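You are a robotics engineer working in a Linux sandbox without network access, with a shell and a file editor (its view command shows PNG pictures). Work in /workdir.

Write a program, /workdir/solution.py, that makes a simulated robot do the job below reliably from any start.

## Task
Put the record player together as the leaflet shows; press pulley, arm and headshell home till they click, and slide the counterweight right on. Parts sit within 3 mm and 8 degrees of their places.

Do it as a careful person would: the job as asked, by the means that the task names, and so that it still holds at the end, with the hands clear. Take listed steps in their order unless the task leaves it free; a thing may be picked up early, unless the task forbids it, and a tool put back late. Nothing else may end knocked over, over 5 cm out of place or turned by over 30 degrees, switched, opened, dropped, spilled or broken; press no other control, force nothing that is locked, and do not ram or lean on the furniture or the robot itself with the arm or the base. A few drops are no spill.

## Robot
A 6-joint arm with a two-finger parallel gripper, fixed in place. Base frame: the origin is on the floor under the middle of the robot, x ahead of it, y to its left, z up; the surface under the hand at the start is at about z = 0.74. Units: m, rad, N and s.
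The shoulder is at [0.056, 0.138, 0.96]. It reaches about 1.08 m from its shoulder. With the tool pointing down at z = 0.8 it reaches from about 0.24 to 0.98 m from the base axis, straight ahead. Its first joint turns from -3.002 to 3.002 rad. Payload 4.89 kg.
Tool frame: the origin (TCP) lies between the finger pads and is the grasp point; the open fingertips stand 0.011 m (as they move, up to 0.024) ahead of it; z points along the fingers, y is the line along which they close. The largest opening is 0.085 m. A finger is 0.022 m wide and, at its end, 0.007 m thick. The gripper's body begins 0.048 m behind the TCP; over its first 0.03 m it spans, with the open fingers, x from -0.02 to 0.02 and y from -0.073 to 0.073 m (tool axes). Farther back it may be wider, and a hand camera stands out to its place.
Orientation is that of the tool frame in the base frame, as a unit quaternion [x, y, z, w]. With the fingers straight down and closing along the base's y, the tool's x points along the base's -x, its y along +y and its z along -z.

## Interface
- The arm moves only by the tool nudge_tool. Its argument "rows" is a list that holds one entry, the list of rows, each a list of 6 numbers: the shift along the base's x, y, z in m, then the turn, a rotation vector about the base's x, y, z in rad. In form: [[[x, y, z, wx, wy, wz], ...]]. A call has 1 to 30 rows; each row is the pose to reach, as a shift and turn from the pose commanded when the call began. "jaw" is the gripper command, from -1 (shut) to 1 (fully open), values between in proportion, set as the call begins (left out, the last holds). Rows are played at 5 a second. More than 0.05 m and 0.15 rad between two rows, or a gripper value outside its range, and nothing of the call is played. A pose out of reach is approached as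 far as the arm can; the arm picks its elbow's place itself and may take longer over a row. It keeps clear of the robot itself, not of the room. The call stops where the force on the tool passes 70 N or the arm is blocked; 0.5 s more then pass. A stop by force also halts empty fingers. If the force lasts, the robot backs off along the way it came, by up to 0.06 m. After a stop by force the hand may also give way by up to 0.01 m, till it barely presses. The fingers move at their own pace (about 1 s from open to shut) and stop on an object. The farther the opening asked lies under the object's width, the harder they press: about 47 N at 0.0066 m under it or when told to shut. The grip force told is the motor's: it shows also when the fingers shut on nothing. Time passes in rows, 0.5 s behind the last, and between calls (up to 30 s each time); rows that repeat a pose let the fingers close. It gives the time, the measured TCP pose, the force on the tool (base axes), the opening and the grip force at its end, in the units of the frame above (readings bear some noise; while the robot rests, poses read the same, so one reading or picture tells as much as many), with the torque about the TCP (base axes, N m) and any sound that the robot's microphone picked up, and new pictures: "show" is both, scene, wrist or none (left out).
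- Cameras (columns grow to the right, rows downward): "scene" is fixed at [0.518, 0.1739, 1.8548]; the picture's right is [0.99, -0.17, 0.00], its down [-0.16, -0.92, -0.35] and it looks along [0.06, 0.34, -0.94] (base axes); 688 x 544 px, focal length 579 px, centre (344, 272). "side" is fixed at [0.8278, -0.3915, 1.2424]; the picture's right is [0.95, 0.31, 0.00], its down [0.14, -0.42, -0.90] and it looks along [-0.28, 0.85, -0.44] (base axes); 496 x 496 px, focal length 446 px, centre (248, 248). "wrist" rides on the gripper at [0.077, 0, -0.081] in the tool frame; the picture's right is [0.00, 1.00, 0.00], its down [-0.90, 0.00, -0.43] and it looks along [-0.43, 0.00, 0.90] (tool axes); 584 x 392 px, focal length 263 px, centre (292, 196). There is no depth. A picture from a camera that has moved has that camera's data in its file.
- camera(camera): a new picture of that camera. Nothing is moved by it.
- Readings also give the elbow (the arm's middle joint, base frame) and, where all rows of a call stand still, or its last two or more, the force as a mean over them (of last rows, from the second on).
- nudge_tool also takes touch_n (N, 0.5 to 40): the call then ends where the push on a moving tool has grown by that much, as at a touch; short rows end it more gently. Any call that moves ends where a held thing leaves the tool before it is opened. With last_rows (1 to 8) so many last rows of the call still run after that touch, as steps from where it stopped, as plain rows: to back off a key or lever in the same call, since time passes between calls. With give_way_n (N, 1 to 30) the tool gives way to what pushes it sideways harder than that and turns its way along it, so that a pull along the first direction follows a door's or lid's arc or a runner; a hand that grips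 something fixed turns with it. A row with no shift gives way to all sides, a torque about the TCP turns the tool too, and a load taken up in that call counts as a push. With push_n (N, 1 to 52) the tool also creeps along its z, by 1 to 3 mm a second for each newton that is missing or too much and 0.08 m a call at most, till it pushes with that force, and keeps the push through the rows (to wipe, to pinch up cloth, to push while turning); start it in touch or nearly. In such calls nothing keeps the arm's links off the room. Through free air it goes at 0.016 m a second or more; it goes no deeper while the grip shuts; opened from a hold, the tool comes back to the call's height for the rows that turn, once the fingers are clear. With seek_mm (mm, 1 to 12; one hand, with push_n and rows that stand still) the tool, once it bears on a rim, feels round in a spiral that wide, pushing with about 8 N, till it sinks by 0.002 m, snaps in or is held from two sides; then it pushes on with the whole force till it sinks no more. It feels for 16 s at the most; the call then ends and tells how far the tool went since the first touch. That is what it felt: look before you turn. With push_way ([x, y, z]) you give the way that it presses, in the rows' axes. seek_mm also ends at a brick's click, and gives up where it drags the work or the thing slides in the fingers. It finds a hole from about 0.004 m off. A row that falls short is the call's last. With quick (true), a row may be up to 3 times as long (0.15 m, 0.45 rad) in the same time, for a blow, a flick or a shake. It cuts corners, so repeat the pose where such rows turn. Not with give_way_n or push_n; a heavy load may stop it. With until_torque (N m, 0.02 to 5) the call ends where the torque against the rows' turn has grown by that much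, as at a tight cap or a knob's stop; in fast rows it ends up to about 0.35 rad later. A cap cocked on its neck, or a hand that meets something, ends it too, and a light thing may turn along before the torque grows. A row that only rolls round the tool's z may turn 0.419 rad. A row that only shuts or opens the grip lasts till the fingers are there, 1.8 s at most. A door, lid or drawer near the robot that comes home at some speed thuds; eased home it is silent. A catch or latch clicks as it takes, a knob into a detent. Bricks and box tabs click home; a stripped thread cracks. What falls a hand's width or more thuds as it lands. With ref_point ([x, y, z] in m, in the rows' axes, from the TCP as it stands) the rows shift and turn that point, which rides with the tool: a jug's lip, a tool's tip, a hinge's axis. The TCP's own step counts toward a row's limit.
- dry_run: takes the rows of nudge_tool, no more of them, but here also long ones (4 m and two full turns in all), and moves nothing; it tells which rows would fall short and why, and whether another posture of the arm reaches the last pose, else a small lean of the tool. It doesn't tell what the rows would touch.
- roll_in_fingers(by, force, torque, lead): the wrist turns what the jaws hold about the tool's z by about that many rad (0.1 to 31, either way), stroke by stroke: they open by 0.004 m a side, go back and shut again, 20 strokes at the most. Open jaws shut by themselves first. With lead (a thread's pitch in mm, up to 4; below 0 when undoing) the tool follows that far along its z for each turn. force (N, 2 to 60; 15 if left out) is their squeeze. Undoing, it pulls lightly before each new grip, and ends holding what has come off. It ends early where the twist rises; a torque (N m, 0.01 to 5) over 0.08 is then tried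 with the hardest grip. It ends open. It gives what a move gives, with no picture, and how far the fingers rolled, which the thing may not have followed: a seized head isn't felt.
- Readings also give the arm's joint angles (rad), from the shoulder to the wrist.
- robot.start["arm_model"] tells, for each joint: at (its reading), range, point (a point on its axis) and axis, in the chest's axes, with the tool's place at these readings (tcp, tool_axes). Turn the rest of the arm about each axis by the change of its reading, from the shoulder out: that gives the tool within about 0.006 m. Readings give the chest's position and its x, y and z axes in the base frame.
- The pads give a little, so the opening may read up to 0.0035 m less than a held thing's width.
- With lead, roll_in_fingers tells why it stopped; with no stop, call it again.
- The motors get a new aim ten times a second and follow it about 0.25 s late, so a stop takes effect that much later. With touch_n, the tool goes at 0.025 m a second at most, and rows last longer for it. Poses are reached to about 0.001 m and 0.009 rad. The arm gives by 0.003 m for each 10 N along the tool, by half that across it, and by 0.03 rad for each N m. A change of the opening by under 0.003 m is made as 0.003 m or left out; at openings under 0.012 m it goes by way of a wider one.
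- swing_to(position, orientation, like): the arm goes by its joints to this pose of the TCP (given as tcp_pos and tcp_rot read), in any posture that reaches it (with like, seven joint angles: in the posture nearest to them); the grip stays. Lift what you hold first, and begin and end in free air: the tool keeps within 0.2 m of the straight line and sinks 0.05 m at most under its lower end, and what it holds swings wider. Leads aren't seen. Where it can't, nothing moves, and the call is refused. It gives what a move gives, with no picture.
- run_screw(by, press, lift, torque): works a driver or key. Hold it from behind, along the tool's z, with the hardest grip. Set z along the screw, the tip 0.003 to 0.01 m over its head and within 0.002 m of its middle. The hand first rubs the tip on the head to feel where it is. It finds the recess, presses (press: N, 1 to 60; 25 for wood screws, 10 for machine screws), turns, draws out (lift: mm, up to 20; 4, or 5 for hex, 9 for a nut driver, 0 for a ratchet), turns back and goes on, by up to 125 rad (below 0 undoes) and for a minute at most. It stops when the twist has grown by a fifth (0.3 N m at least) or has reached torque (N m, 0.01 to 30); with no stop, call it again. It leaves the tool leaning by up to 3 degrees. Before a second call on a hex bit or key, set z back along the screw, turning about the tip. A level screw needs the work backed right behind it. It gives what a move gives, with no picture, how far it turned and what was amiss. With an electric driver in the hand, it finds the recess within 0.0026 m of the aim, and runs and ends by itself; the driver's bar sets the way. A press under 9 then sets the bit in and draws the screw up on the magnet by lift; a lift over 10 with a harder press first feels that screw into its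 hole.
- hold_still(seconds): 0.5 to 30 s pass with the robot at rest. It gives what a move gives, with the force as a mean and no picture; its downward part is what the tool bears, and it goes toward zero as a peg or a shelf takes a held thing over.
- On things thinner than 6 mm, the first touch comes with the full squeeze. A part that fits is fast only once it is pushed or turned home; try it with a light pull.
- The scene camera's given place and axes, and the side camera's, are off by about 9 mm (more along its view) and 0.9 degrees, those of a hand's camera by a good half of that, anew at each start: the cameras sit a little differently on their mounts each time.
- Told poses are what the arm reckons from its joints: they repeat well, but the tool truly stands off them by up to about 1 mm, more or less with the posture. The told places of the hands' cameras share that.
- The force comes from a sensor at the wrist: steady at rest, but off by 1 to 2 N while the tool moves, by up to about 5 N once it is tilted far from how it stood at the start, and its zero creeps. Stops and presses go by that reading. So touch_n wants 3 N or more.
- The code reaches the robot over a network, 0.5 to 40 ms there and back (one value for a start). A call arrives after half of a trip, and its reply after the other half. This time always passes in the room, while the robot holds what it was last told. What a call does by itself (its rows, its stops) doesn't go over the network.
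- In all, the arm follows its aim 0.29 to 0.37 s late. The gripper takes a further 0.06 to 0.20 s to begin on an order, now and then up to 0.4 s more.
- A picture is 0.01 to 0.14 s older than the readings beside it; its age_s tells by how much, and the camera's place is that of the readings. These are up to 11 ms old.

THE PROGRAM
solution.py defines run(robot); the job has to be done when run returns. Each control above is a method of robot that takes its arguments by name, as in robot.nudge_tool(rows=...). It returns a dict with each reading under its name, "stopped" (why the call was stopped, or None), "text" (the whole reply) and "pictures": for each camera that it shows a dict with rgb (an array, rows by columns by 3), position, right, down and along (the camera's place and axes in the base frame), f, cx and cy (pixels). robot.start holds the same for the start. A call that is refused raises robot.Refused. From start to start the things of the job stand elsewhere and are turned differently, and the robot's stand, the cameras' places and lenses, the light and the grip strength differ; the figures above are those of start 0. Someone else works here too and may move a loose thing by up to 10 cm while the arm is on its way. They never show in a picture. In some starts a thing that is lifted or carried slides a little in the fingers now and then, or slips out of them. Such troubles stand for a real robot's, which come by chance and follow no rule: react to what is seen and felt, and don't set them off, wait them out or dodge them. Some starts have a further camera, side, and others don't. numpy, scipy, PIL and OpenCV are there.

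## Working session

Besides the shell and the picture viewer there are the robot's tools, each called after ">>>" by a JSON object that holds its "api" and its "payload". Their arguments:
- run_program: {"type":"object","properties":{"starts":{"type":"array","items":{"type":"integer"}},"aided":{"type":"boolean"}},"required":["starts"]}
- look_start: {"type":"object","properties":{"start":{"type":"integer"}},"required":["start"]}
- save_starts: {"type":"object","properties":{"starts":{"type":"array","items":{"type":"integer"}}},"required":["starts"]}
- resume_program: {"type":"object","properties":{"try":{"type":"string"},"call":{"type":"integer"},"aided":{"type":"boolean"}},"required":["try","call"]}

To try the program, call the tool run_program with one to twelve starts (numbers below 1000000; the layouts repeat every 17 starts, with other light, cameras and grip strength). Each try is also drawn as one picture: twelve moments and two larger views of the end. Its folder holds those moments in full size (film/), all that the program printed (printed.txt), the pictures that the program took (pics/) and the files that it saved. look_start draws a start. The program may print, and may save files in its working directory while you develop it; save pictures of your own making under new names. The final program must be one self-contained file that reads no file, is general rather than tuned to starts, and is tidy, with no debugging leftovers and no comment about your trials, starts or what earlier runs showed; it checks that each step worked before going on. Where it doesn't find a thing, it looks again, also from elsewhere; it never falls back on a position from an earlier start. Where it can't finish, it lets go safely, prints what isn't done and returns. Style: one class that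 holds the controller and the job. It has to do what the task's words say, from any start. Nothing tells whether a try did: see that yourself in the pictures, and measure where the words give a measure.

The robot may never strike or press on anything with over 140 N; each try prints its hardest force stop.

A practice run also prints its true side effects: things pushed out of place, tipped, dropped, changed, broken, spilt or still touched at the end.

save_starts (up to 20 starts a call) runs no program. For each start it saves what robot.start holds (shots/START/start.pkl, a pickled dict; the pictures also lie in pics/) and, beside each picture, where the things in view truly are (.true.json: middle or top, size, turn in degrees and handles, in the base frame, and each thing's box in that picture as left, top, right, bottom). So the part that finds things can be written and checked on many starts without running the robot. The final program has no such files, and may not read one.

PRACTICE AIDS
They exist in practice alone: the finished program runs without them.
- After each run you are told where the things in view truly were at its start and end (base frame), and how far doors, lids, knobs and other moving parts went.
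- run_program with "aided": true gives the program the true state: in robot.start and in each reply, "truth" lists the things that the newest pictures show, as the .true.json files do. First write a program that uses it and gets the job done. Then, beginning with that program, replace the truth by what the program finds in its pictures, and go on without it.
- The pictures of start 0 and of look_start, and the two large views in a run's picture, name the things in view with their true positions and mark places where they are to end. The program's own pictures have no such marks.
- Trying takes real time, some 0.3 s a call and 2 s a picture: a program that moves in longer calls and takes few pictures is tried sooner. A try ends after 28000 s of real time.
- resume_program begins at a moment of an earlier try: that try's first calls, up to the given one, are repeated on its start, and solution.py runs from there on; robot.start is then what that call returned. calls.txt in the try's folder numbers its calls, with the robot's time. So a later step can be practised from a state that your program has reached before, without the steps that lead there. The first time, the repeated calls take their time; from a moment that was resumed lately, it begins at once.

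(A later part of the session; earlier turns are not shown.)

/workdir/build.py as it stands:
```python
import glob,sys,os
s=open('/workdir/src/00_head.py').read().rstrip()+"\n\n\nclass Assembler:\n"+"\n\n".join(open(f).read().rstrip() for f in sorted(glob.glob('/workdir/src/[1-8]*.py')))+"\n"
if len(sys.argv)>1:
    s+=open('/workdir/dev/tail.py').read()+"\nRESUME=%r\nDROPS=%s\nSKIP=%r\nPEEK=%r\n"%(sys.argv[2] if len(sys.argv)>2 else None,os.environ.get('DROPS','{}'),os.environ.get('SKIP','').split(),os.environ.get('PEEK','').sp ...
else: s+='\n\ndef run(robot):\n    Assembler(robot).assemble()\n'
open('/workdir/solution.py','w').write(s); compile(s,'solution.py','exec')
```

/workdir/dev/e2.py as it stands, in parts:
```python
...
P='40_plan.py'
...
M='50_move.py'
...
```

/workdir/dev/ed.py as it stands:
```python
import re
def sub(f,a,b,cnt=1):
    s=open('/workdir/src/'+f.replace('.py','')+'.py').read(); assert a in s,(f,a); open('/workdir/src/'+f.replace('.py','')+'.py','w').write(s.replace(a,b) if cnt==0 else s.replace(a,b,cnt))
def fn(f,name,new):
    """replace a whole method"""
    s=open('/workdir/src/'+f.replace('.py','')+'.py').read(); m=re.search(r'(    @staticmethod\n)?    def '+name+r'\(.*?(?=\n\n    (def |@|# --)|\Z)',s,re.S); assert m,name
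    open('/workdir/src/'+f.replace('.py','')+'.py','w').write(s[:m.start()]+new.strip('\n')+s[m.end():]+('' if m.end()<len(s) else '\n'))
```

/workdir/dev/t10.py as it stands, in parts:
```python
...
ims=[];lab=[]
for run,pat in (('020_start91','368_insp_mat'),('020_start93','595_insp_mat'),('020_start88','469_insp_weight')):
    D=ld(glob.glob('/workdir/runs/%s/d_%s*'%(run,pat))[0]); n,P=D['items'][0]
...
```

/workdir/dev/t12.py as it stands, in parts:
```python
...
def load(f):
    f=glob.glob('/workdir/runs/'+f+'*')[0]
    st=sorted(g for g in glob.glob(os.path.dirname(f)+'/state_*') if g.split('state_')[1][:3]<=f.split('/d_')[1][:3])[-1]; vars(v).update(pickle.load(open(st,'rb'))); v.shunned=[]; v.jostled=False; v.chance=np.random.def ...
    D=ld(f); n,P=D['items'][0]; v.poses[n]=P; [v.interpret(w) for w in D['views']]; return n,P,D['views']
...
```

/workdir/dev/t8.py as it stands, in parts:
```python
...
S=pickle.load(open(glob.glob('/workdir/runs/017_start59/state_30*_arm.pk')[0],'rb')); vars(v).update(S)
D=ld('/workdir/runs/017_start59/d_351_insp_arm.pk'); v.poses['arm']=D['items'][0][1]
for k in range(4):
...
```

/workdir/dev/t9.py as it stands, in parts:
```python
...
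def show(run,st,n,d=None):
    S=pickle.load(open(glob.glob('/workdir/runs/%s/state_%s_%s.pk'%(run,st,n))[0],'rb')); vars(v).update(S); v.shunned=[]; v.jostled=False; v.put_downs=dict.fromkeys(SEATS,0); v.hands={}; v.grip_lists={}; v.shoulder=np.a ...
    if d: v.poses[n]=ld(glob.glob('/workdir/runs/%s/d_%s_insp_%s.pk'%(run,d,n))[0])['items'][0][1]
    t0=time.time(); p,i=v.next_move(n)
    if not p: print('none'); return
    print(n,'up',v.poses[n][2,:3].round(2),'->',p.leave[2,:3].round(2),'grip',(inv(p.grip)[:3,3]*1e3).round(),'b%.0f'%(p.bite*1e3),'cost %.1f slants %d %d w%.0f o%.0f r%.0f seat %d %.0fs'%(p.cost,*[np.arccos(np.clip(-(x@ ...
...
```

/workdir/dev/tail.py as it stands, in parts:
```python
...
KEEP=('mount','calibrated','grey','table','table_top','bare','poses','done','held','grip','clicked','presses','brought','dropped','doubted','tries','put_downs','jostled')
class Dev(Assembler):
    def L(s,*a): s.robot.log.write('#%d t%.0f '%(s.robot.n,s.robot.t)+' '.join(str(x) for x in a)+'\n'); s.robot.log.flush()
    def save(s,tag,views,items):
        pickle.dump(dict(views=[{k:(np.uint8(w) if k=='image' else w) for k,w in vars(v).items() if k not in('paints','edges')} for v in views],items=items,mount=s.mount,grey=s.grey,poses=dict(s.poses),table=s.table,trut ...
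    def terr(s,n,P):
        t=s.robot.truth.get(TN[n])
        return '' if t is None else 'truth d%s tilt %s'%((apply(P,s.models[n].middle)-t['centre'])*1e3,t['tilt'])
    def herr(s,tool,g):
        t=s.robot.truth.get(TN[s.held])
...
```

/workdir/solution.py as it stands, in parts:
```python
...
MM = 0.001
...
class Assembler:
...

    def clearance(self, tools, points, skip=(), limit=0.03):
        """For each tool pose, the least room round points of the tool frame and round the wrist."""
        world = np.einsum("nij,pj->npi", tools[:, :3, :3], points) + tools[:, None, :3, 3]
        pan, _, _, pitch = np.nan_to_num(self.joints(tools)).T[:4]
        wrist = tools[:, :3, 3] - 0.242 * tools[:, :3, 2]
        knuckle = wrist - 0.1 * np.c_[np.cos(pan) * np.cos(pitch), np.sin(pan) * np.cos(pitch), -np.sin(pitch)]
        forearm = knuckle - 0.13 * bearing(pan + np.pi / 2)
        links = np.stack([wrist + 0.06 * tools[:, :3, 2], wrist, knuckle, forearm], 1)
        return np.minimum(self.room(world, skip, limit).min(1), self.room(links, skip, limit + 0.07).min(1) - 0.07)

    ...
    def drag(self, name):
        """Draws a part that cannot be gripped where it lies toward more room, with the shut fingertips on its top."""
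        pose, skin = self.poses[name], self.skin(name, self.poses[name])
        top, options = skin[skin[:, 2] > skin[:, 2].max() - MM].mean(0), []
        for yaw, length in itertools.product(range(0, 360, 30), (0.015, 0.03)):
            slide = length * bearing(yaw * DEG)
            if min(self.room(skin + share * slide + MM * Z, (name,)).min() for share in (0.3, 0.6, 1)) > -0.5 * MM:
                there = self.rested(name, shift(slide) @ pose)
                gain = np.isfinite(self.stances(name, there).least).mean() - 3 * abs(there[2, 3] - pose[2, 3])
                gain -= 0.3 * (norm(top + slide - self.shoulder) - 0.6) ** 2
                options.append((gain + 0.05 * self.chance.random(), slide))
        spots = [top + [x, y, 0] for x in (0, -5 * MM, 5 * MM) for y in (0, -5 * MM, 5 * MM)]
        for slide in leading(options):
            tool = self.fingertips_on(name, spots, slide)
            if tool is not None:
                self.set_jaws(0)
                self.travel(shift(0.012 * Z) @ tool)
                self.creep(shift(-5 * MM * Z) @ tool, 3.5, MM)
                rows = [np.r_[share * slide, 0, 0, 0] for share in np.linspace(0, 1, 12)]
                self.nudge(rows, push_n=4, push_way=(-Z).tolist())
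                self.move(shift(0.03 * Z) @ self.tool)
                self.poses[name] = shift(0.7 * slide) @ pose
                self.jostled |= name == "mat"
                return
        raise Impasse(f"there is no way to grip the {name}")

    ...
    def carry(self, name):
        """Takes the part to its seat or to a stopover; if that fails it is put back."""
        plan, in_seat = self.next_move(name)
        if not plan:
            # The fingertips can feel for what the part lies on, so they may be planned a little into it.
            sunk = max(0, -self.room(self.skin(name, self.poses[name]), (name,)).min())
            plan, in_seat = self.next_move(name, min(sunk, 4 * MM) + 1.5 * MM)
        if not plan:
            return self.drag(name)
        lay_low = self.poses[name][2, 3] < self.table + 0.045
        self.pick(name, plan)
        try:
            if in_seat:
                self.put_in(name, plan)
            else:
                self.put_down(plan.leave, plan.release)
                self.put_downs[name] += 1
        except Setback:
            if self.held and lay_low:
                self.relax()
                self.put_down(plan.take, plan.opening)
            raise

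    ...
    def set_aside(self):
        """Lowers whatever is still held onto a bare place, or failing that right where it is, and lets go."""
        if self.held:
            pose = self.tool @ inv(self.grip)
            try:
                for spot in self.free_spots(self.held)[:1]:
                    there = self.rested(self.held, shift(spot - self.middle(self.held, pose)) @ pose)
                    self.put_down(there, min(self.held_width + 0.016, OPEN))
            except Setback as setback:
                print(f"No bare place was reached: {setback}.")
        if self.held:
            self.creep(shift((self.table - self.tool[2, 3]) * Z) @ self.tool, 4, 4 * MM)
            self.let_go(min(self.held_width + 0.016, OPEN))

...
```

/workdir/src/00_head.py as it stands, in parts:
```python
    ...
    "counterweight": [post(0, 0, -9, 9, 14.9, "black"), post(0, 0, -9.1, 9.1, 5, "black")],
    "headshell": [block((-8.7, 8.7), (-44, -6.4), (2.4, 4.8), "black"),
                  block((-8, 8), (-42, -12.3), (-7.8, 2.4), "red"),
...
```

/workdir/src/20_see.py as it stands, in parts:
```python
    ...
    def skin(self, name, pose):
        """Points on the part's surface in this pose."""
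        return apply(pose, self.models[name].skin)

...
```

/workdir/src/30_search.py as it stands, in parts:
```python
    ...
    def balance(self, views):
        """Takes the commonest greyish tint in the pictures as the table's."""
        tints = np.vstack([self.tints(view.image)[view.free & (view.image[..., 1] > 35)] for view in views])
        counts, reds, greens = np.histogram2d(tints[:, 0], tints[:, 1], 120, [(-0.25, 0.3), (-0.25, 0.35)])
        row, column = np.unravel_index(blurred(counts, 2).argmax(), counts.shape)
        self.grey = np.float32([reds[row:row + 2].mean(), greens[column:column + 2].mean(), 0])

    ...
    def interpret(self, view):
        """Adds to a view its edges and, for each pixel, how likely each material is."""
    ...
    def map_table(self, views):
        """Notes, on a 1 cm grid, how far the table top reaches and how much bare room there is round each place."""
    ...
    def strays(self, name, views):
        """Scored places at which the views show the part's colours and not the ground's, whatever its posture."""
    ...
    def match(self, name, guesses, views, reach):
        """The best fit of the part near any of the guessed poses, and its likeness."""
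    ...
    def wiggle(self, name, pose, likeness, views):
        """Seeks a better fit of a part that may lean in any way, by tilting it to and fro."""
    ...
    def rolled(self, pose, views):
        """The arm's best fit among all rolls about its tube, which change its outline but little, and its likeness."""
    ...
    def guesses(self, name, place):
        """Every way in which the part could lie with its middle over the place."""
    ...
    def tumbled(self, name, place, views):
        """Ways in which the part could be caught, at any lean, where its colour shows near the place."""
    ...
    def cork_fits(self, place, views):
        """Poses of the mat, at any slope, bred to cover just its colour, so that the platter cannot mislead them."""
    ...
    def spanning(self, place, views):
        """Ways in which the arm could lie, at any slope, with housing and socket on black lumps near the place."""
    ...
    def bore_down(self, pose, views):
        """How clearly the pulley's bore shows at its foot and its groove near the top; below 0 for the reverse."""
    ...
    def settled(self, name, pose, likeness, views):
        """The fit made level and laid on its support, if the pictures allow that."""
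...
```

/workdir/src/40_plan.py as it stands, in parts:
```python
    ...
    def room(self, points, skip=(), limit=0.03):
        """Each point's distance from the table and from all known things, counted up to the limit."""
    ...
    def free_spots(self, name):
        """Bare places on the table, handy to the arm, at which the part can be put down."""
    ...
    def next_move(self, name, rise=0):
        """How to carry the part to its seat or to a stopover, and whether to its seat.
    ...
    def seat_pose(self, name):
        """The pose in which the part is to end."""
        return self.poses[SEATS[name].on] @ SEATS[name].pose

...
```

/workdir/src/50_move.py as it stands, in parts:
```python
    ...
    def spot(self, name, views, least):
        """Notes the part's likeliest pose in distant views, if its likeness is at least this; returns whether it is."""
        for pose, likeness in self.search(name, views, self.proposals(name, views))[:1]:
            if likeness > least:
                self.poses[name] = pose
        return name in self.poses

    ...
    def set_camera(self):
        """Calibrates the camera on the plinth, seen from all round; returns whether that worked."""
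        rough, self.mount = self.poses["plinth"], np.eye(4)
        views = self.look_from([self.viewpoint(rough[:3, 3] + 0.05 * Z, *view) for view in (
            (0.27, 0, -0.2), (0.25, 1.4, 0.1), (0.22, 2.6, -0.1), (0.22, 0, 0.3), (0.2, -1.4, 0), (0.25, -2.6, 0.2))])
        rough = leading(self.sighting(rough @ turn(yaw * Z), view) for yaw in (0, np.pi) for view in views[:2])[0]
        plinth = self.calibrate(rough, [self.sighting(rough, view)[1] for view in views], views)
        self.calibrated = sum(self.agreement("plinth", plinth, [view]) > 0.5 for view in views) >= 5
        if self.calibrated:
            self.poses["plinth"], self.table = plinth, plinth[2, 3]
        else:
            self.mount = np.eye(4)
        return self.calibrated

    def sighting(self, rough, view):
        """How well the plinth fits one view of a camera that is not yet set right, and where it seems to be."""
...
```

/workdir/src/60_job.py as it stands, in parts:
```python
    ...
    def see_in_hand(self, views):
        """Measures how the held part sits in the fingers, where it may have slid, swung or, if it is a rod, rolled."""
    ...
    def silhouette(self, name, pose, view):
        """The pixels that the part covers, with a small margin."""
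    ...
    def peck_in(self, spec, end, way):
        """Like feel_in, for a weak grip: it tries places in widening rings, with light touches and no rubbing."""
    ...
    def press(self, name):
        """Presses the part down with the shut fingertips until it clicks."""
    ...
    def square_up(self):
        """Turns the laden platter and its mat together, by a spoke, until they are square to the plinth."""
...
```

```bash
cd /workdir; export OMP_NUM_THREADS=1 OPENBLAS_NUM_THREADS=1; cat > dev/diff.py <<'P'
"""old source against new source on saved views, with a fake robot that just goes where it is told"""
import glob,pickle,os,sys,time,copy,types,numpy as np
from scipy.spatial.transform import Rotation as R
from types import SimpleNamespace as NS
def mod(d):
    s=open(d+'/00_head.py').read()+"\n\nclass Assembler:\n"+"\n".join(open(f).read() for f in sorted(glob.glob(d+'/[1-8]*.py')))
    m={}; exec(compile(s,d,'exec'),m); return m
A,B=mod(sys.argv[1]),mod('/workdir/src')
start=pickle.load(open(glob.glob('/workdir/shots/0/start.pkl')[0],'rb'))
class Fake:
    class Refused(Exception): pass
    def __init__(s): s.start=start; s.p=np.array(start['tcp_pos'],float); s.r=R.from_quat(start['tcp_rot']); s.w=.085; s.log=[]
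    def nudge_tool(s,rows,jaw=None,**o):
        r=np.array(rows[0][-1]); s.p=s.p+r[:3]; s.r=R.from_rotvec(r[3:])*s.r
        if jaw is not None: s.w=(jaw+1)/2*.085
        s.log.append(np.r_[s.p,s.w]); return dict(tcp_pos=s.p,tcp_rot=s.r.as_quat(),grip_width=s.w,force=[0,0,0],text='',stopped=None)
def load(M,f):
    f=glob.glob('/workdir/runs/'+f+'*')[0]; v=M['Assembler'](Fake())
    st=sorted(g for g in glob.glob(os.path.dirname(f)+'/state_*') if g.split('state_')[1][:3]<=f.split('/d_')[1][:3])
    if st: vars(v).update(pickle.load(open(st[-1],'rb')))
    D=pickle.load(open(f,'rb')); W=[NS(**{**w,'image':np.float32(w['image'])}) for w in D['views']]; v.mount=D['mount']; v.grey=D['grey']
    if D['items']: n,P=D['items'][0]; v.poses[n]=P
    else: n=P=None
    v.grip=D['grip']; [v.interpret(w) for w in W]; return v,n,P,W
def flat(x):
    if x is None: return [0.]
    if isinstance(x,NS): x=list(vars(x).values())
    if isinstance(x,(list,tuple)): return [y for e in x for y in flat(e)]
    return list(np.ravel(np.asarray(x,float)))
def cmp(tag,f,fn,fn2=None):
    t=time.time(); a=np.array(flat(fn(*load(A,f)))); b=np.array(flat((fn2 or fn)(*load(B,f))))
    print(tag,len(a),len(b),np.abs(a-b).max() if len(a)==len(b) and len(a) else 'LEN','%.0fs'%(time.time()-t),flush=True)
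mid=lambda v,n,P:(P@np.r_[v.models[n].middle,1])[:3]
r='019_start81/d_*_'
cmp('match',r+'insp_weight',lambda v,n,P,W:v.wiggle(n,*v.match(n,v.guesses(n,mid(v,n,P))+v.tumbled(n,mid(v,n,P),W),W,.006),W))
cmp('arm',r+'insp_arm',lambda v,n,P,W:v.settled(n,*v.rolled(v.match(n,v.spanning(mid(v,n,P),W),W,.003)[0],W),W))
cmp('mat',r+'insp_mat',lambda v,n,P,W:v.cork_fits(mid(v,n,P),W))
cmp('pulley',r+'insp_pulley',lambda v,n,P,W:[v.bore_down(P,W),v.silhouette(n,P,W[0])])
def surv(v,n,P,W):
    v.balance(W); v.map_table(W); return [v.spot(k,W,.4) and v.poses[k] for k in('plinth','leaflet','tray','mat','headshell')]+[v.strays('pulley',W),v.bare,v.table_top,v.free_spots('arm')]
cmp('survey','019_start81/d_025_survey',surv)
cmp('sighting',r+'base_plinth',lambda v,n,P,W:v.sighting(P,W[0]),lambda v,n,P,W:v.sighting(P,W[0])[::-1])
for k in('pulley','arm','headshell'): cmp('plan '+k,r+'insp_'+k,lambda v,n,P,W:v.next_move(n))
def inhand(v,n,P,W): v.held=n; v.held_width=v.width=.03; return [v.see_in_hand(W),v.grip]
cmp('inhand',r+'hand_counterweight',inhand)
def drag(v,n,P,W): v.drag(n); return v.robot.log
cmp('drag',r+'insp_weight',drag)
def sq(v,n,P,W):
    v.poses['mat']=v.seat_pose('mat')@A['turn']([0,0,.3]); v.square_up(); return v.robot.log
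cmp('square',r+'insp_counterweight',sq)
def peck(v,n,P,W): v.press('pulley'); v.peck_in(A['SEATS']['arm'],v.tool,np.array([0,0,-1.])); return v.robot.log
cmp('peck',r+'insp_idler',peck)
P
python3 dev/diff.py /workdir/dev/src_ctx6
```

```text
match 17 17 0.0 6s
arm 17 17 0.0 5s
mat 320 320 0.0 2s
pulley 228929 228929 0.0 0s
survey 58191 58191 0.0 67s
sighting 17 17 0.0 3s
plan pulley 54 54 0.0 11s
plan arm 54 54 0.0 4s
plan headshell 54 54 0.0 5s
inhand 17 17 0.0 0sTraceback (most recent call last):
  File "/workdir/dev/diff.py", line 47, in <module>
    cmp('drag',r+'insp_weight',drag)
    ~~~^^^^^^^^^^^^^^^^^^^^^^^^^^^^^
  File "/workdir/dev/diff.py", line 31, in cmp
    t=time.time(); a=np.array(flat(fn(*load(A,f)))); b=np.array(flat((fn2 or fn)(*load(B,f))))
                                   ~~^^^^^^^^^^^^
  File "/workdir/dev/diff.py", line 46, in drag
    def drag(v,n,P,W): v.drag(n); return v.robot.log
                       ~~~~~~^^^
  File "/workdir/dev/src_ctx6", line 1690, in drag
Impasse: there is no way to grip the weight
```

```bash
cd /workdir; export OMP_NUM_THREADS=1 OPENBLAS_NUM_THREADS=1; python3 - <<'P'
import sys
s=open('dev/diff.py').read()
head=s[:s.index("cmp('match'")]; tail=s[s.index("def drag("):]
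tail=tail.replace("def drag(v,n,P,W): v.drag(n); return v.robot.log","""def drag(v,n,P,W):
    print(n,v.room(P[:3,3]+v.models[n].skin@P[:3,:3].T,(n,)).min())
    try: v.drag(n)
    except Exception as e: print(e); return [0]
    return v.robot.log""").replace("cmp('drag',r+'insp_weight',drag)","for k in ('weight','hub','pulley','arm'): cmp('drag',r+'insp_'+k,drag)")
sys.argv=['','/workdir/dev/src_ctx6']
exec(head+tail)
P
```

```text
weight -0.002064975506658983
there is no way to grip the weight
weight -0.002064975506658983
there is no way to grip the weight
drag 1 1 0.0 1s
hub -0.00622222413125071
there is no way to grip the hub
hub -0.00622222413125071
there is no way to grip the hub
drag 1 1 0.0 1s
pulley -0.001116456622875985
pulley -0.001116456622875985
drag 24 24 0.0 59s
arm -0.01220616509543268
there is no way to grip the arm
arm -0.01220616509543268
there is no way to grip the arm
drag 1 1 0.0 1s
square 28 28 0.0 2s
peck 36 36 0.0 1s
```

```bash
cd /workdir; python3 - <<'P'
import sys
sys.path.insert(0,'dev')
from ed import *
def S(f,*pairs):
    for a,b in zip(pairs[::2],pairs[1::2]): sub(f,a,b)
S('60_job','''            sunk = max(0, -self.room(self.skin(name, self.poses[name]), (name,)).min())
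            plan, in_seat = self.next_move(name, min(sunk, 4 * MM) + 1.5 * MM)
''','''            plan, in_seat = self.next_move(name, self.sunk(name) + 1.5 * MM)
''',
'''        top, options = skin[skin[:, 2] > skin[:, 2].max() - MM].mean(0), []
''','''        top, options = skin[skin[:, 2] > skin[:, 2].max() - MM].mean(0), []
        skin += (self.sunk(name) + MM) * Z
''','skin + share * slide + MM * Z,','skin + share * slide,',
'''            except Setback as setback:
                print(f"Setback: {setback}.")
''','''            except (Setback, ValueError) as setback:
                # A ValueError comes from a fit that had nothing to go on; new pictures mend that too.
                print(f"Setback: {setback}.")
''','''        except Setback as setback:
            print(f"Stopping''','''        except (Setback, ValueError) as setback:
            print(f"Stopping''')
S('40_plan','''    def clearance(self''','''    def sunk(self, name):
        """How far, by the errors of measuring, the part seems to lie within what it rests on."""
        return np.clip(-self.room(self.skin(name, self.poses[name]), (name,)).min(), 0, 4 * MM)

    def clearance(self''')
P
python3 build.py; awk 'length>120' solution.py; cp solution.py dev/final_a.py
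```

```text
(no output)
```

>>> {"api": "run_program", "payload": {"starts": [300,301,302,303,304]}}

```text
start 300: the program ran to its end; ended at 831 s after 406 calls; force stops 0; side effects: none; picture: runs/024_start300/film.png
truly, at the start (base frame, m): walnut plinth middle [0.626, -0.136, 0.793], turned 7.0 degrees; spoked platter middle [0.523, 0.255, 0.775], turned -101.0 degrees; cork mat middle [0.735, 0.213, 0.771], turned -101.0 degrees; spindle hub middle [0.432, -0.306, 0.767], turned -179.0 degrees; idler wheel middle [0.614, -0.368, 0.763], turned -92.0 degrees; spindle weight middle [0.724, -0.385, 0.767], turned -106.0 degrees; counterweight middle [0.766, -0.447, 0.766], turned -92.0 degrees; motor pulley middle [0.482, -0.31, 0.747], turned 21.0 degrees; pickup arm middle [0.721, -0.624, 0.754], turned -48.0 degrees; headshell middle [0.609, -0.449, 0.759], turned -92.0 degrees; parts board middle [0.667, -0.444, 0.762], turned -92.0 degrees
truly, at the end (base frame, m): walnut plinth middle [0.626, -0.136, 0.793], turned 7.0 degrees; spoked platter middle [0.586, -0.142, 0.819], turned -173.0 degrees; cork mat middle [0.586, -0.142, 0.825], turned -173.0 degrees; spindle hub middle [0.586, -0.141, 0.813], turned -143.0 degrees; idler wheel middle [0.553, -0.116, 0.806], turned -83.0 degrees; spindle weight middle [0.586, -0.141, 0.844], turned -91.0 degrees; counterweight middle [0.722, -0.035, 0.844], turned 7.0 degrees; motor pulley middle [0.531, -0.099, 0.805], turned 43.0 degrees; pickup arm middle [0.731, -0.105, 0.834], turned 7.0 degrees; headshell middle [0.751, -0.213, 0.841], turned 7.0 degrees; peg stand middle [0.629, 0.234, 0.76], turned -101.0 degrees
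The record player is assembled.

start 301: the program ran to its end; ended at 837 s after 405 calls; force stops 0; side effects: none; picture: runs/024_start301/film.png
truly, at the start (base frame, m): walnut plinth middle [0.585, -0.049, 0.793], turned -2.0 degrees; spoked platter middle [0.53, 0.279, 0.775], turned -92.0 degrees; cork mat middle [0.746, 0.271, 0.771], turned -92.0 degrees; spindle hub middle [0.776, -0.537, 0.767], turned -86.0 degrees; idler wheel middle [0.606, -0.276, 0.763], turned -83.0 degrees; spindle weight middle [0.818, -0.251, 0.765], turned 167.0 degrees; counterweight middle [0.769, -0.331, 0.766], turned -83.0 degrees; motor pulley middle [0.416, -0.201, 0.747], turned 49.0 degrees; pickup arm middle [0.717, -0.413, 0.771], turned -83.0 degrees; headshell middle [0.614, -0.357, 0.759], turned -83.0 degrees
truly, at the end (base frame, m): walnut plinth middle [0.585, -0.049, 0.793], turned -2.0 degrees; spoked platter middle [0.545, -0.047, 0.819], turned 178.0 degrees; cork mat middle [0.545, -0.047, 0.825], turned 178.0 degrees; spindle hub middle [0.545, -0.047, 0.813], turned -73.0 degrees; idler wheel middle [0.517, -0.016, 0.806], turned -90.0 degrees; spindle weight middle [0.545, -0.047, 0.844], turned 174.0 degrees; counterweight middle [0.696, 0.035, 0.844], turned -2.0 degrees; motor pulley middle [0.498, 0.004, 0.805], turned 81.0 degrees; pickup arm middle [0.693, -0.035, 0.834], turned -2.0 degrees; headshell middle [0.695, -0.146, 0.841], turned -2.0 degrees; peg stand middle [0.638, 0.275, 0.76], turned -92.0 degrees
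Setback: the pulley is not where it was.
The record player is assembled.

start 302: the program ran to its end; ended at 868 s after 428 calls; force stops 0; side effects: none; picture: runs/024_start302/film.png
truly, at the start (base frame, m): walnut plinth middle [0.458, -0.03, 0.793], turned -3.0 degrees; spoked platter middle [0.58, 0.319, 0.775], turned -94.0 degrees; cork mat middle [0.795, 0.304, 0.771], turned -94.0 degrees; spindle hub middle [0.679, -0.113, 0.767], turned -69.0 degrees; idler wheel middle [0.612, -0.273, 0.763], turned -86.0 degrees; spindle weight middle [0.806, -0.262, 0.767], turned -57.0 degrees; counterweight middle [0.772, -0.337, 0.766], turned -86.0 degrees; motor pulley middle [0.405, -0.204, 0.747], turned 45.0 degrees; pickup arm middle [0.704, -0.46, 0.758], turned -72.0 degrees; headshell middle [0.616, -0.355, 0.759], turned -86.0 degrees; parts board middle [0.673, -0.344, 0.762], turned -86.0 degrees
truly, at the end (base frame, m): walnut plinth middle [0.458, -0.03, 0.793], turned -3.0 degrees; spoked platter middle [0.418, -0.028, 0.819], turned 177.0 degrees; cork mat middle [0.418, -0.028, 0.825], turned 177.0 degrees; spindle hub middle [0.418, -0.028, 0.813], turned -69.0 degrees; idler wheel middle [0.39, 0.004, 0.806], turned -102.0 degrees; spindle weight middle [0.418, -0.028, 0.844], turned -54.0 degrees; counterweight middle [0.57, 0.052, 0.844], turned -4.0 degrees; motor pulley middle [0.372, 0.024, 0.805], turned 55.0 degrees; pickup arm middle [0.566, -0.018, 0.834], turned -3.0 degrees; headshell middle [0.566, -0.128, 0.841], turned -3.0 degrees
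Setback: the hub is not where it was.
Setback: the counterweight slipped out of the fingers.
The record player is assembled.

start 303: the program ran to its end; ended at 1101 s after 530 calls; force stops 0; side effects: none; picture: runs/024_start303/film.png
truly, at the start (base frame, m): walnut plinth middle [0.426, -0.142, 0.793], turned 92.0 degrees; spoked platter middle [0.44, 0.22, 0.775], turned -90.0 degrees; cork mat middle [0.656, 0.221, 0.771], turned -90.0 degrees; spindle hub middle [0.788, -0.3, 0.767], turned -136.0 degrees; idler wheel middle [0.515, -0.428, 0.763], turned -79.0 degrees; spindle weight middle [0.732, -0.207, 0.757], turned -172.0 degrees; counterweight middle [0.681, -0.474, 0.766], turned -79.0 degrees; motor pulley middle [0.58, -0.216, 0.747], turned -73.0 degrees; pickup arm middle [0.745, -0.562, 0.758], turned -67.0 degrees; headshell middle [0.528, -0.509, 0.759], turned -79.0 degrees; parts board middle [0.583, -0.492, 0.762], turned -79.0 degrees
truly, at the end (base frame, m): walnut plinth middle [0.426, -0.142, 0.793], turned 92.0 degrees; spoked platter middle [0.427, -0.181, 0.819], turned -178.0 degrees; cork mat middle [0.428, -0.181, 0.825], turned -178.0 degrees; spindle hub middle [0.427, -0.181, 0.813], turned 136.0 degrees; idler wheel middle [0.399, -0.212, 0.806], turned -163.0 degrees; spindle weight middle [0.428, -0.181, 0.844], turned 172.0 degrees; counterweight middle [0.335, -0.036, 0.844], turned 91.0 degrees; motor pulley middle [0.38, -0.232, 0.805], turned -128.0 degrees; pickup arm middle [0.405, -0.035, 0.834], turned 91.0 degrees; headshell middle [0.516, -0.026, 0.84], turned 91.0 degrees; peg stand middle [0.549, 0.22, 0.76], turned -90.0 degrees
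Setback: the weight slipped out of the fingers.
Setback: the counterweight slipped out of the fingers.
Setback: the counterweight slipped out of the fingers.
The record player is assembled.

start 304: the program ran to its end; ended at 902 s after 441 calls; force stops 0; side effects: none; picture: runs/024_start304/film.png
truly, at the start (base frame, m): walnut plinth middle [0.619, -0.174, 0.793], turned 28.0 degrees; spoked platter middle [0.516, 0.127, 0.775], turned -94.0 degrees; cork mat middle [0.732, 0.114, 0.771], turned -94.0 degrees; spindle hub middle [0.9, -0.326, 0.767], turned 165.0 degrees; idler wheel middle [0.595, -0.41, 0.763], turned -90.0 degrees; spindle weight middle [0.688, -0.456, 0.767], turned -126.0 degrees; counterweight middle [0.75, -0.485, 0.766], turned -90.0 degrees; motor pulley middle [0.375, -0.331, 0.747], turned -63.0 degrees; pickup arm middle [0.69, -0.627, 0.754], turned -136.0 degrees; headshell middle [0.593, -0.492, 0.759], turned -90.0 degrees; peg stand middle [0.624, 0.121, 0.76], turned -94.0 degrees; record player leaflet middle [0.95, -0.061, 0.873], turned -90.0 degrees
truly, at the end (base frame, m): walnut plinth middle [0.619, -0.174, 0.793], turned 28.0 degrees; spoked platter middle [0.584, -0.192, 0.819], turned -152.0 degrees; cork mat middle [0.584, -0.192, 0.825], turned -62.0 degrees; spindle hub middle [0.584, -0.192, 0.813], turned 71.0 degrees; idler wheel middle [0.544, -0.18, 0.806], turned -66.0 degrees; spindle weight middle [0.584, -0.193, 0.844], turned -108.0 degrees; counterweight middle [0.674, -0.046, 0.844], turned 27.0 degrees; motor pulley middle [0.518, -0.172, 0.805], turned -37.0 degrees; pickup arm middle [0.706, -0.108, 0.834], turned 27.0 degrees; headshell middle [0.763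, -0.203, 0.841], turned 27.0 degrees; peg stand middle [0.624, 0.12, 0.76], turned -94.0 degrees
Setback: the fingers did not close on the pulley as they should.
The record player is assembled.
```

```bash
cd /workdir; ls runs/024_start303 runs/024_start303/film; cat runs/024_start303/printed.txt; tail -5 runs/024_start303/calls.txt | cut -c1-300; grep -c . runs/024_start303/calls.txt
```

```text
runs/024_start303:
calls.txt
film
film.png
pics
printed.txt
solution.py

runs/024_start303/film:
00_0s.png
01_37s.png
02_69s.png
03_149s.png
04_188s.png
05_262s.png
06_338s.png
07_470s.png
08_586s.png
09_815s.png
10_954s.png
11_1101s.png
Setback: the weight slipped out of the fingers.
Setback: the counterweight slipped out of the fingers.
Setback: the counterweight slipped out of the fingers.
The record player is assembled.
526 1091.4 s nudge_tool
527 1091.5 s camera
528 1093.9 s nudge_tool
529 1094.0 s camera
530 1100.9 s nudge_tool
530
```

View /workdir/runs/024_start303/film.png

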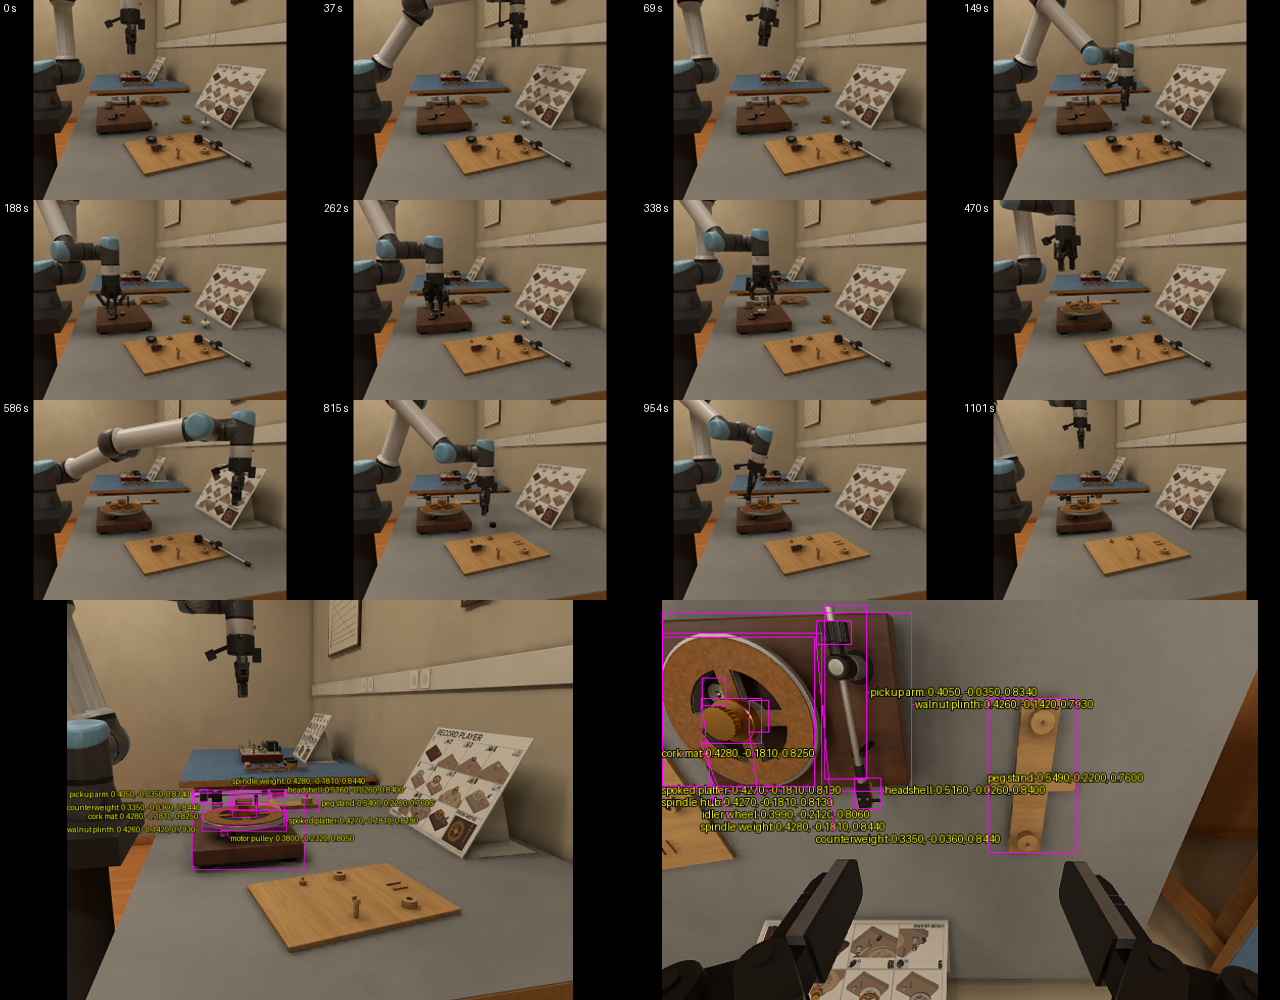

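```bash
cd /workdir; cat > dev/chk.py <<'P'
"""stdin lines: start  then x y z yaw for plinth platter mat hub idler weight cw pulley arm headshell (mm, deg)"""
import sys,numpy as np
N='platter mat hub idler weight cw pulley arm headshell'.split()
G=dict(platter=(-40,0,819),mat=(-40,0,825.5),hub=(-40,0,813.5),idler=(-69.6,29.6,805.7),weight=(-40,0,844),cw=(108,88.2,844),pulley=(-89,49,805),arm=(108,17.85,834.3),headshell=(114.5,-92.5,841))
for l in sys.stdin:
    w=l.replace(';',' ').split()
    if not w: continue
    a=np.array(w[1:],float).reshape(-1,4); p=a[0]; c,s=np.cos(np.radians(p[3])),np.sin(np.radians(p[3])); o=[]
    for n,q in zip(N,a[1:]):
        d=q[:2]-p[:2]; e=np.array([c*d[0]+s*d[1],-s*d[0]+c*d[1],q[2]])-G[n]
        m={'platter':90,'mat':90,'arm':360,'headshell':360,'cw':180}.get(n)
        o.append('%s %.1f%s'%(n,np.linalg.norm(e),'/%d°'%((q[3]-p[3]+m/2)%m-m/2) if m else ''))
    print(w[0],' '.join(o))
P
python3 dev/chk.py <<'E'
300 626 -136 793 7; 586 -142 819 -173; 586 -142 825 -173; 586 -141 813 0; 553 -116 806 0; 586 -141 844 0; 722 -35 844 7; 531 -99 805 0; 731 -105 834 7; 751 -213 841 7
301 585 -49 793 -2; 545 -47 819 178; 545 -47 825 178; 545 -47 813 0; 517 -16 806 0; 545 -47 844 0; 696 35 844 -2; 498 4 805 0; 693 -35 834 -2; 695 -146 841 -2
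302 458 -30 793 -3; 418 -28 819 177; 418 -28 825 177; 418 -28 813 0; 390 4 806 0; 418 -28 844 0; 570 52 844 -4; 372 24 805 0; 566 -18 834 -3; 566 -128 841 -3
303 426 -142 793 92; 427 -181 819 -178; 428 -181 825 -178; 427 -181 813 0; 399 -212 806 0; 428 -181 844 0; 335 -36 844 91; 380 -232 805 0; 405 -35 834 91; 516 -26 840 91
304 619 -174 793 28; 584 -192 819 -152; 584 -192 825 -62; 584 -192 813 0; 544 -180 806 0; 584 -193 844 0; 674 -46 844 27; 518 -172 805 0; 706 -108 834 27; 763 -203 841 27
E
ls runs/024_start303/pics | head; ls runs/024_start303/pics | wc -l; cat runs/024_start303/pics/$(ls runs/024_start303/pics | grep json | tail -1) | head -c 600
```

```text
300 platter 1.2/0° mat 1.3/0° hub 0.6 idler 1.0 weight 0.3 cw 0.5/0° pulley 1.0 arm 0.3/0° headshell 0.9/0°
301 platter 0.6/0° mat 0.8/0° hub 0.8 idler 1.2 weight 0.6 cw 0.4/0° pulley 1.0 arm 0.6/0° headshell 1.3/0°
302 platter 0.1/0° mat 0.5/0° hub 0.5 idler 0.9 weight 0.1 cw 0.6/-1° pulley 0.5 arm 0.9/0° headshell 1.5/0°
303 platter 1.1/0° mat 1.3/0° hub 1.2 idler 0.7 weight 1.1 cw 1.5/-1° pulley 0.7 arm 0.7/-1° headshell 2.5/-1°
304 platter 0.8/0° mat 1.0/0° hub 1.0 idler 0.7 weight 0.4 cw 1.2/-1° pulley 0.8 arm 0.6/-1° headshell 1.2/-1°
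000_scene.json
000_scene.png
000_side.json
000_side.png
000_wrist.json
000_wrist.png
006_wrist.json
006_wrist.png
009_wrist.json
009_wrist.png
314
{"position": [0.3021, -0.0323, 0.9954], "right": [0.1282, 0.9918, -0.0002], "down": [0.8964, -0.1157, 0.428], "along": [0.4245, -0.0551, -0.9038], "f": 263.2, "cx": 292.0, "cy": 196.0, "age_s": 0.03}
```

>>> {"api": "run_program", "payload": {"starts": [305,306,307,308,309,310]}}

```text
start 305: the program ran to its end; ended at 789 s after 388 calls; force stops 0; side effects: none; picture: runs/025_start305/film.png
truly, at the start (base frame, m): walnut plinth middle [0.608, 0.351, 0.793], turned -46.0 degrees; spoked platter middle [0.382, 0.553, 0.775], turned -38.0 degrees; cork mat middle [0.514, 0.724, 0.771], turned -38.0 degrees; spindle hub middle [0.537, 0.133, 0.767], turned -53.0 degrees; idler wheel middle [0.75, 0.101, 0.763], turned -45.0 degrees; spindle weight middle [0.866, 0.211, 0.767], turned -45.0 degrees; counterweight middle [0.913, 0.156, 0.766], turned -45.0 degrees; motor pulley middle [0.503, 0.092, 0.747], turned 95.0 degrees; pickup arm middle [0.899, 0.078, 0.76], turned -59.0 degrees; headshell middle [0.806, 0.041, 0.759], turned -45.0 degrees; parts board middle [0.842, 0.086, 0.762], turned -45.0 degrees
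truly, at the end (base frame, m): walnut plinth middle [0.608, 0.351, 0.793], turned -46.0 degrees; spoked platter middle [0.58, 0.379, 0.819], turned -46.0 degrees; cork mat middle [0.58, 0.38, 0.825], turned -46.0 degrees; spindle hub middle [0.58, 0.38, 0.813], turned 21.0 degrees; idler wheel middle [0.581, 0.422, 0.806], turned 50.0 degrees; spindle weight middle [0.58, 0.38, 0.844], turned -17.0 degrees; counterweight middle [0.746, 0.335, 0.844], turned -46.0 degrees; motor pulley middle [0.581, 0.449, 0.805], turned 140.0 degrees; pickup arm middle [0.695, 0.286, 0.834], turned -46.0 degrees; headshell middle [0.621, 0.205, 0.841], turned -46.0 degrees
The record player is assembled.

start 306: the program ran to its end; ended at 854 s after 407 calls; force stops 0; side effects: none; picture: runs/025_start306/film.png
truly, at the start (base frame, m): walnut plinth middle [0.431, 0.409, 0.793], turned 29.0 degrees; spoked platter middle [0.3, 0.721, 0.775], turned -32.0 degrees; cork mat middle [0.415, 0.904, 0.771], turned -32.0 degrees; spindle hub middle [0.679, 0.576, 0.767], turned 86.0 degrees; idler wheel middle [0.675, 0.308, 0.763], turned -45.0 degrees; spindle weight middle [0.891, 0.414, 0.762], turned 151.0 degrees; counterweight middle [0.838, 0.364, 0.766], turned -45.0 degrees; motor pulley middle [0.558, 0.175, 0.747], turned 70.0 degrees; pickup arm middle [0.855, 0.191, 0.752], turned -22.0 degrees; headshell middle [0.732, 0.248, 0.759], turned -45.0 degrees
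truly, at the end (base frame, m): walnut plinth middle [0.431, 0.409, 0.793], turned 29.0 degrees; spoked platter middle [0.396, 0.39, 0.819], turned -62.0 degrees; cork mat middle [0.396, 0.39, 0.825], turned -151.0 degrees; spindle hub middle [0.396, 0.39, 0.813], turned 54.0 degrees; idler wheel middle [0.356, 0.402, 0.806], turned -82.0 degrees; spindle weight middle [0.396, 0.391, 0.844], turned 150.0 degrees; counterweight middle [0.484, 0.538, 0.844], turned 29.0 degrees; motor pulley middle [0.33, 0.41, 0.805], turned 98.0 degrees; pickup arm middle [0.518, 0.477, 0.834], turned 29.0 degrees; headshell middle [0.576, 0.383, 0.841], turned 29.0 degrees
The record player is assembled.

start 307: the program ran to its end; ended at 775 s after 376 calls; force stops 0; side effects: none; picture: runs/025_start307/film.png
truly, at the start (base frame, m): walnut plinth middle [0.519, 0.048, 0.793], turned 13.0 degrees; spoked platter middle [0.614, 0.357, 0.775], turned -85.0 degrees; cork mat middle [0.829, 0.376, 0.771], turned -85.0 degrees; spindle hub middle [0.837, -0.375, 0.767], turned -88.0 degrees; idler wheel middle [0.588, -0.193, 0.763], turned -93.0 degrees; spindle weight middle [0.768, -0.178, 0.767], turned -138.0 degrees; counterweight middle [0.739, -0.276, 0.766], turned -93.0 degrees; motor pulley middle [0.457, -0.253, 0.747], turned -155.0 degrees; pickup arm middle [0.673, -0.348, 0.771], turned -93.0 degrees; headshell middle [0.582, -0.275, 0.759], turned -93.0 degrees
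truly, at the end (base frame, m): walnut plinth middle [0.519, 0.048, 0.793], turned 13.0 degrees; spoked platter middle [0.481, 0.039, 0.819], turned -166.0 degrees; cork mat middle [0.481, 0.039, 0.825], turned -166.0 degrees; spindle hub middle [0.481, 0.039, 0.813], turned -104.0 degrees; idler wheel middle [0.445, 0.061, 0.806], turned -93.0 degrees; spindle weight middle [0.481, 0.039, 0.844], turned -125.0 degrees; counterweight middle [0.604, 0.159, 0.844], turned 14.0 degrees; motor pulley middle [0.422, 0.075, 0.805], turned -125.0 degrees; pickup arm middle [0.62, 0.091, 0.834], turned 14.0 degrees; headshell middle [0.653, -0.015, 0.841], turned 14.0 degrees
The record player is assembled.

start 308: the program ran to its end; ended at 1006 s after 482 calls; force stops 0; side effects: none; picture: runs/025_start308/film.png
truly, at the start (base frame, m): walnut plinth middle [0.533, 0.046, 0.793], turned 94.0 degrees; spoked platter middle [0.573, 0.369, 0.775], turned -96.0 degrees; cork mat middle [0.788, 0.346, 0.771], turned -96.0 degrees; spindle hub middle [0.836, 0.073, 0.767], turned -91.0 degrees; idler wheel middle [0.621, -0.249, 0.763], turned -98.0 degrees; spindle weight middle [0.815, -0.27, 0.767], turned 135.0 degrees; counterweight middle [0.764, -0.344, 0.766], turned -98.0 degrees; motor pulley middle [0.449, -0.206, 0.747], turned 9.0 degrees; pickup arm middle [0.63, -0.447, 0.761], turned 172.0 degrees; headshell middle [0.608, -0.33, 0.759], turned -98.0 degrees; parts board middle [0.665, -0.331, 0.762], turned -98.0 degrees
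truly, at the end (base frame, m): walnut plinth middle [0.533, 0.046, 0.793], turned 94.0 degrees; spoked platter middle [0.536, 0.006, 0.819], turned -176.0 degrees; cork mat middle [0.535, 0.006, 0.825], turned -176.0 degrees; spindle hub middle [0.536, 0.006, 0.813], turned -57.0 degrees; idler wheel middle [0.508, -0.025, 0.806], turned -11.0 degrees; spindle weight middle [0.536, 0.006, 0.844], turned 159.0 degrees; counterweight middle [0.438, 0.149, 0.844], turned 93.0 degrees; motor pulley middle [0.49, -0.046, 0.805], turned -67.0 degrees; pickup arm middle [0.508, 0.152, 0.834], turned 93.0 degrees; headshell middle [0.618, 0.165, 0.841], turned 93.0 degrees
Setback: the pulley slipped out of the fingers.
Setback: the arm slipped out of the fingers.
Setback: the arm has slid too far in the fingers.
The record player is assembled.

start 309: the program ran to its end; ended at 884 s after 420 calls; force stops 0; side effects: none; picture: runs/025_start309/film.png
truly, at the start (base frame, m): walnut plinth middle [0.584, -0.01, 0.793], turned 6.0 degrees; spoked platter middle [0.643, 0.294, 0.775], turned -84.0 degrees; cork mat middle [0.858, 0.318, 0.771], turned -84.0 degrees; spindle hub middle [0.842, -0.388, 0.767], turned 158.0 degrees; idler wheel middle [0.591, -0.286, 0.763], turned -97.0 degrees; spindle weight middle [0.716, -0.202, 0.757], turned 44.0 degrees; counterweight middle [0.736, -0.378, 0.766], turned -97.0 degrees; motor pulley middle [0.536, -0.25, 0.757], turned 7.0 degrees; pickup arm middle [0.663, -0.46, 0.758], turned -87.0 degrees; headshell middle [0.579, -0.367, 0.759], turned -97.0 degrees; peg stand middle [0.75, 0.306, 0.76], turned -84.0 degrees
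truly, at the end (base frame, m): walnut plinth middle [0.584, -0.01, 0.793], turned 6.0 degrees; spoked platter middle [0.544, -0.015, 0.819], turned -174.0 degrees; cork mat middle [0.544, -0.014, 0.825], turned -174.0 degrees; spindle hub middle [0.544, -0.014, 0.813], turned -34.0 degrees; idler wheel middle [0.512, 0.012, 0.806], turned -93.0 degrees; spindle weight middle [0.544, -0.015, 0.844], turned 55.0 degrees; counterweight middle [0.683, 0.089, 0.844], turned 6.0 degrees; motor pulley middle [0.491, 0.03, 0.805], turned 44.0 degrees; pickup arm middle [0.69, 0.019, 0.834], turned 6.0 degrees; headshell middle [0.707, -0.09, 0.841], turned 6.0 degrees
Setback: the hub slipped out of the fingers.
The record player is assembled.

start 310: the program ran to its end; ended at 860 s after 420 calls; force stops 0; side effects: none; picture: runs/025_start310/film.png
truly, at the start (base frame, m): walnut plinth middle [0.589, -0.085, 0.793], turned -164.0 degrees; spoked platter middle [0.548, 0.2, 0.775], turned -82.0 degrees; cork mat middle [0.762, 0.23, 0.771], turned -82.0 degrees; spindle hub middle [0.707, -0.378, 0.777], turned -103.0 degrees; idler wheel middle [0.628, -0.352, 0.763], turned -87.0 degrees; spindle weight middle [0.808, -0.317, 0.767], turned -101.0 degrees; counterweight middle [0.786, -0.42, 0.766], turned -87.0 degrees; motor pulley middle [0.346, -0.296, 0.747], turned -156.0 degrees; pickup arm middle [0.791, -0.561, 0.754], turned -19.0 degrees; headshell middle [0.63, -0.434, 0.759], turned -87.0 degrees; peg stand middle [0.655, 0.215, 0.76], turned -82.0 degrees
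truly, at the end (base frame, m): walnut plinth middle [0.589, -0.085, 0.793], turned -164.0 degrees; spoked platter middle [0.627, -0.075, 0.819], turned -164.0 degrees; cork mat middle [0.627, -0.075, 0.825], turned -164.0 degrees; spindle hub middle [0.628, -0.075, 0.813], turned -57.0 degrees; idler wheel middle [0.664, -0.094, 0.806], turned -74.0 degrees; spindle weight middle [0.628, -0.075, 0.844], turned -88.0 degrees; counterweight middle [0.51, -0.2, 0.844], turned -164.0 degrees; motor pulley middle [0.688, -0.108, 0.805], turned -125.0 degrees; pickup arm middle [0.49, -0.133, 0.834], turned -164.0 degrees; headshell middle [0.453, -0.029, 0.841], turned -164.0 degrees; peg stand middle [0.655, 0.215, 0.76], turned -82.0 degrees
Setback: the fingers met something on their way to the arm.
The record player is assembled.
```

```bash
cd /workdir; python3 dev/chk.py <<'E'
305 608 351 793 -46; 580 379 819 -46; 580 380 825 -46; 580 380 813 0; 581 422 806 0; 580 380 844 0; 746 335 844 -46; 581 449 805 0; 695 286 834 -46; 621 205 841 -46
306 431 409 793 29; 396 390 819 -62; 396 390 825 -151; 396 390 813 0; 356 402 806 0; 396 391 844 0; 484 538 844 29; 330 410 805 0; 518 477 834 29; 576 383 841 29
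307 519 48 793 13; 481 39 819 -166; 481 39 825 -166; 481 39 813 0; 445 61 806 0; 481 39 844 0; 604 159 844 14; 422 75 805 0; 620 91 834 14; 653 -15 841 14
308 533 46 793 94; 536 6 819 -176; 535 6 825 -176; 536 6 813 0; 508 -25 806 0; 536 6 844 0; 438 149 844 93; 490 -46 805 0; 508 152 834 93; 618 165 841 93
309 584 -10 793 6; 544 -15 819 -174; 544 -14 825 -174; 544 -14 813 0; 512 12 806 0; 544 -15 844 0; 683 89 844 6; 491 30 805 0; 690 19 834 6; 707 -90 841 6
310 589 -85 793 -164; 627 -75 819 -164; 627 -75 825 -164; 628 -75 813 0; 664 -94 806 0; 628 -75 844 0; 510 -200 844 -164; 688 -108 805 0; 490 -133 834 -164; 453 -29 841 -164
E
python3 - <<'P'
from PIL import Image
import glob
fs=sorted(glob.glob('/workdir/runs/02[45]_start*'))
W=Image.new('RGB',(4*440,3*300))
for i,d in enumerate(fs):
    f=sorted(glob.glob(d+'/pics/*_wrist.png'))[-1]
    W.paste(Image.open(f).resize((440,295)),(i%4*440,i//4*300))
W.save('/workdir/dev/a.png')
P
```

```text
305 platter 0.8/0° mat 0.6/0° hub 0.6 idler 0.5 weight 0.3 cw 0.6/0° pulley 0.4 arm 1.0/0° headshell 0.6/0°
306 platter 0.4/-1° mat 0.6/0° hub 0.6 idler 0.9 weight 1.4 cw 1.4/0° pulley 1.4 arm 1.2/0° headshell 0.6/0°
307 platter 1.0/1° mat 1.1/1° hub 1.1 idler 0.6 weight 1.0 cw 0.9/1° pulley 1.0 arm 1.4/1° headshell 2.1/1°
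308 platter 0.2/0° mat 0.9/0° hub 0.6 idler 0.7 weight 0.2 cw 1.5/-1° pulley 0.4 arm 0.7/-1° headshell 1.8/-1°
309 platter 0.8/0° mat 0.6/0° hub 0.6 idler 0.5 weight 0.8 cw 0.8/0° pulley 0.9 arm 0.5/0° headshell 0.5/0°
310 platter 1.1/0° mat 1.2/0° hub 1.3 idler 0.4 weight 1.2 cw 0.7/0° pulley 0.4 arm 1.1/0° headshell 1.4/0°
```

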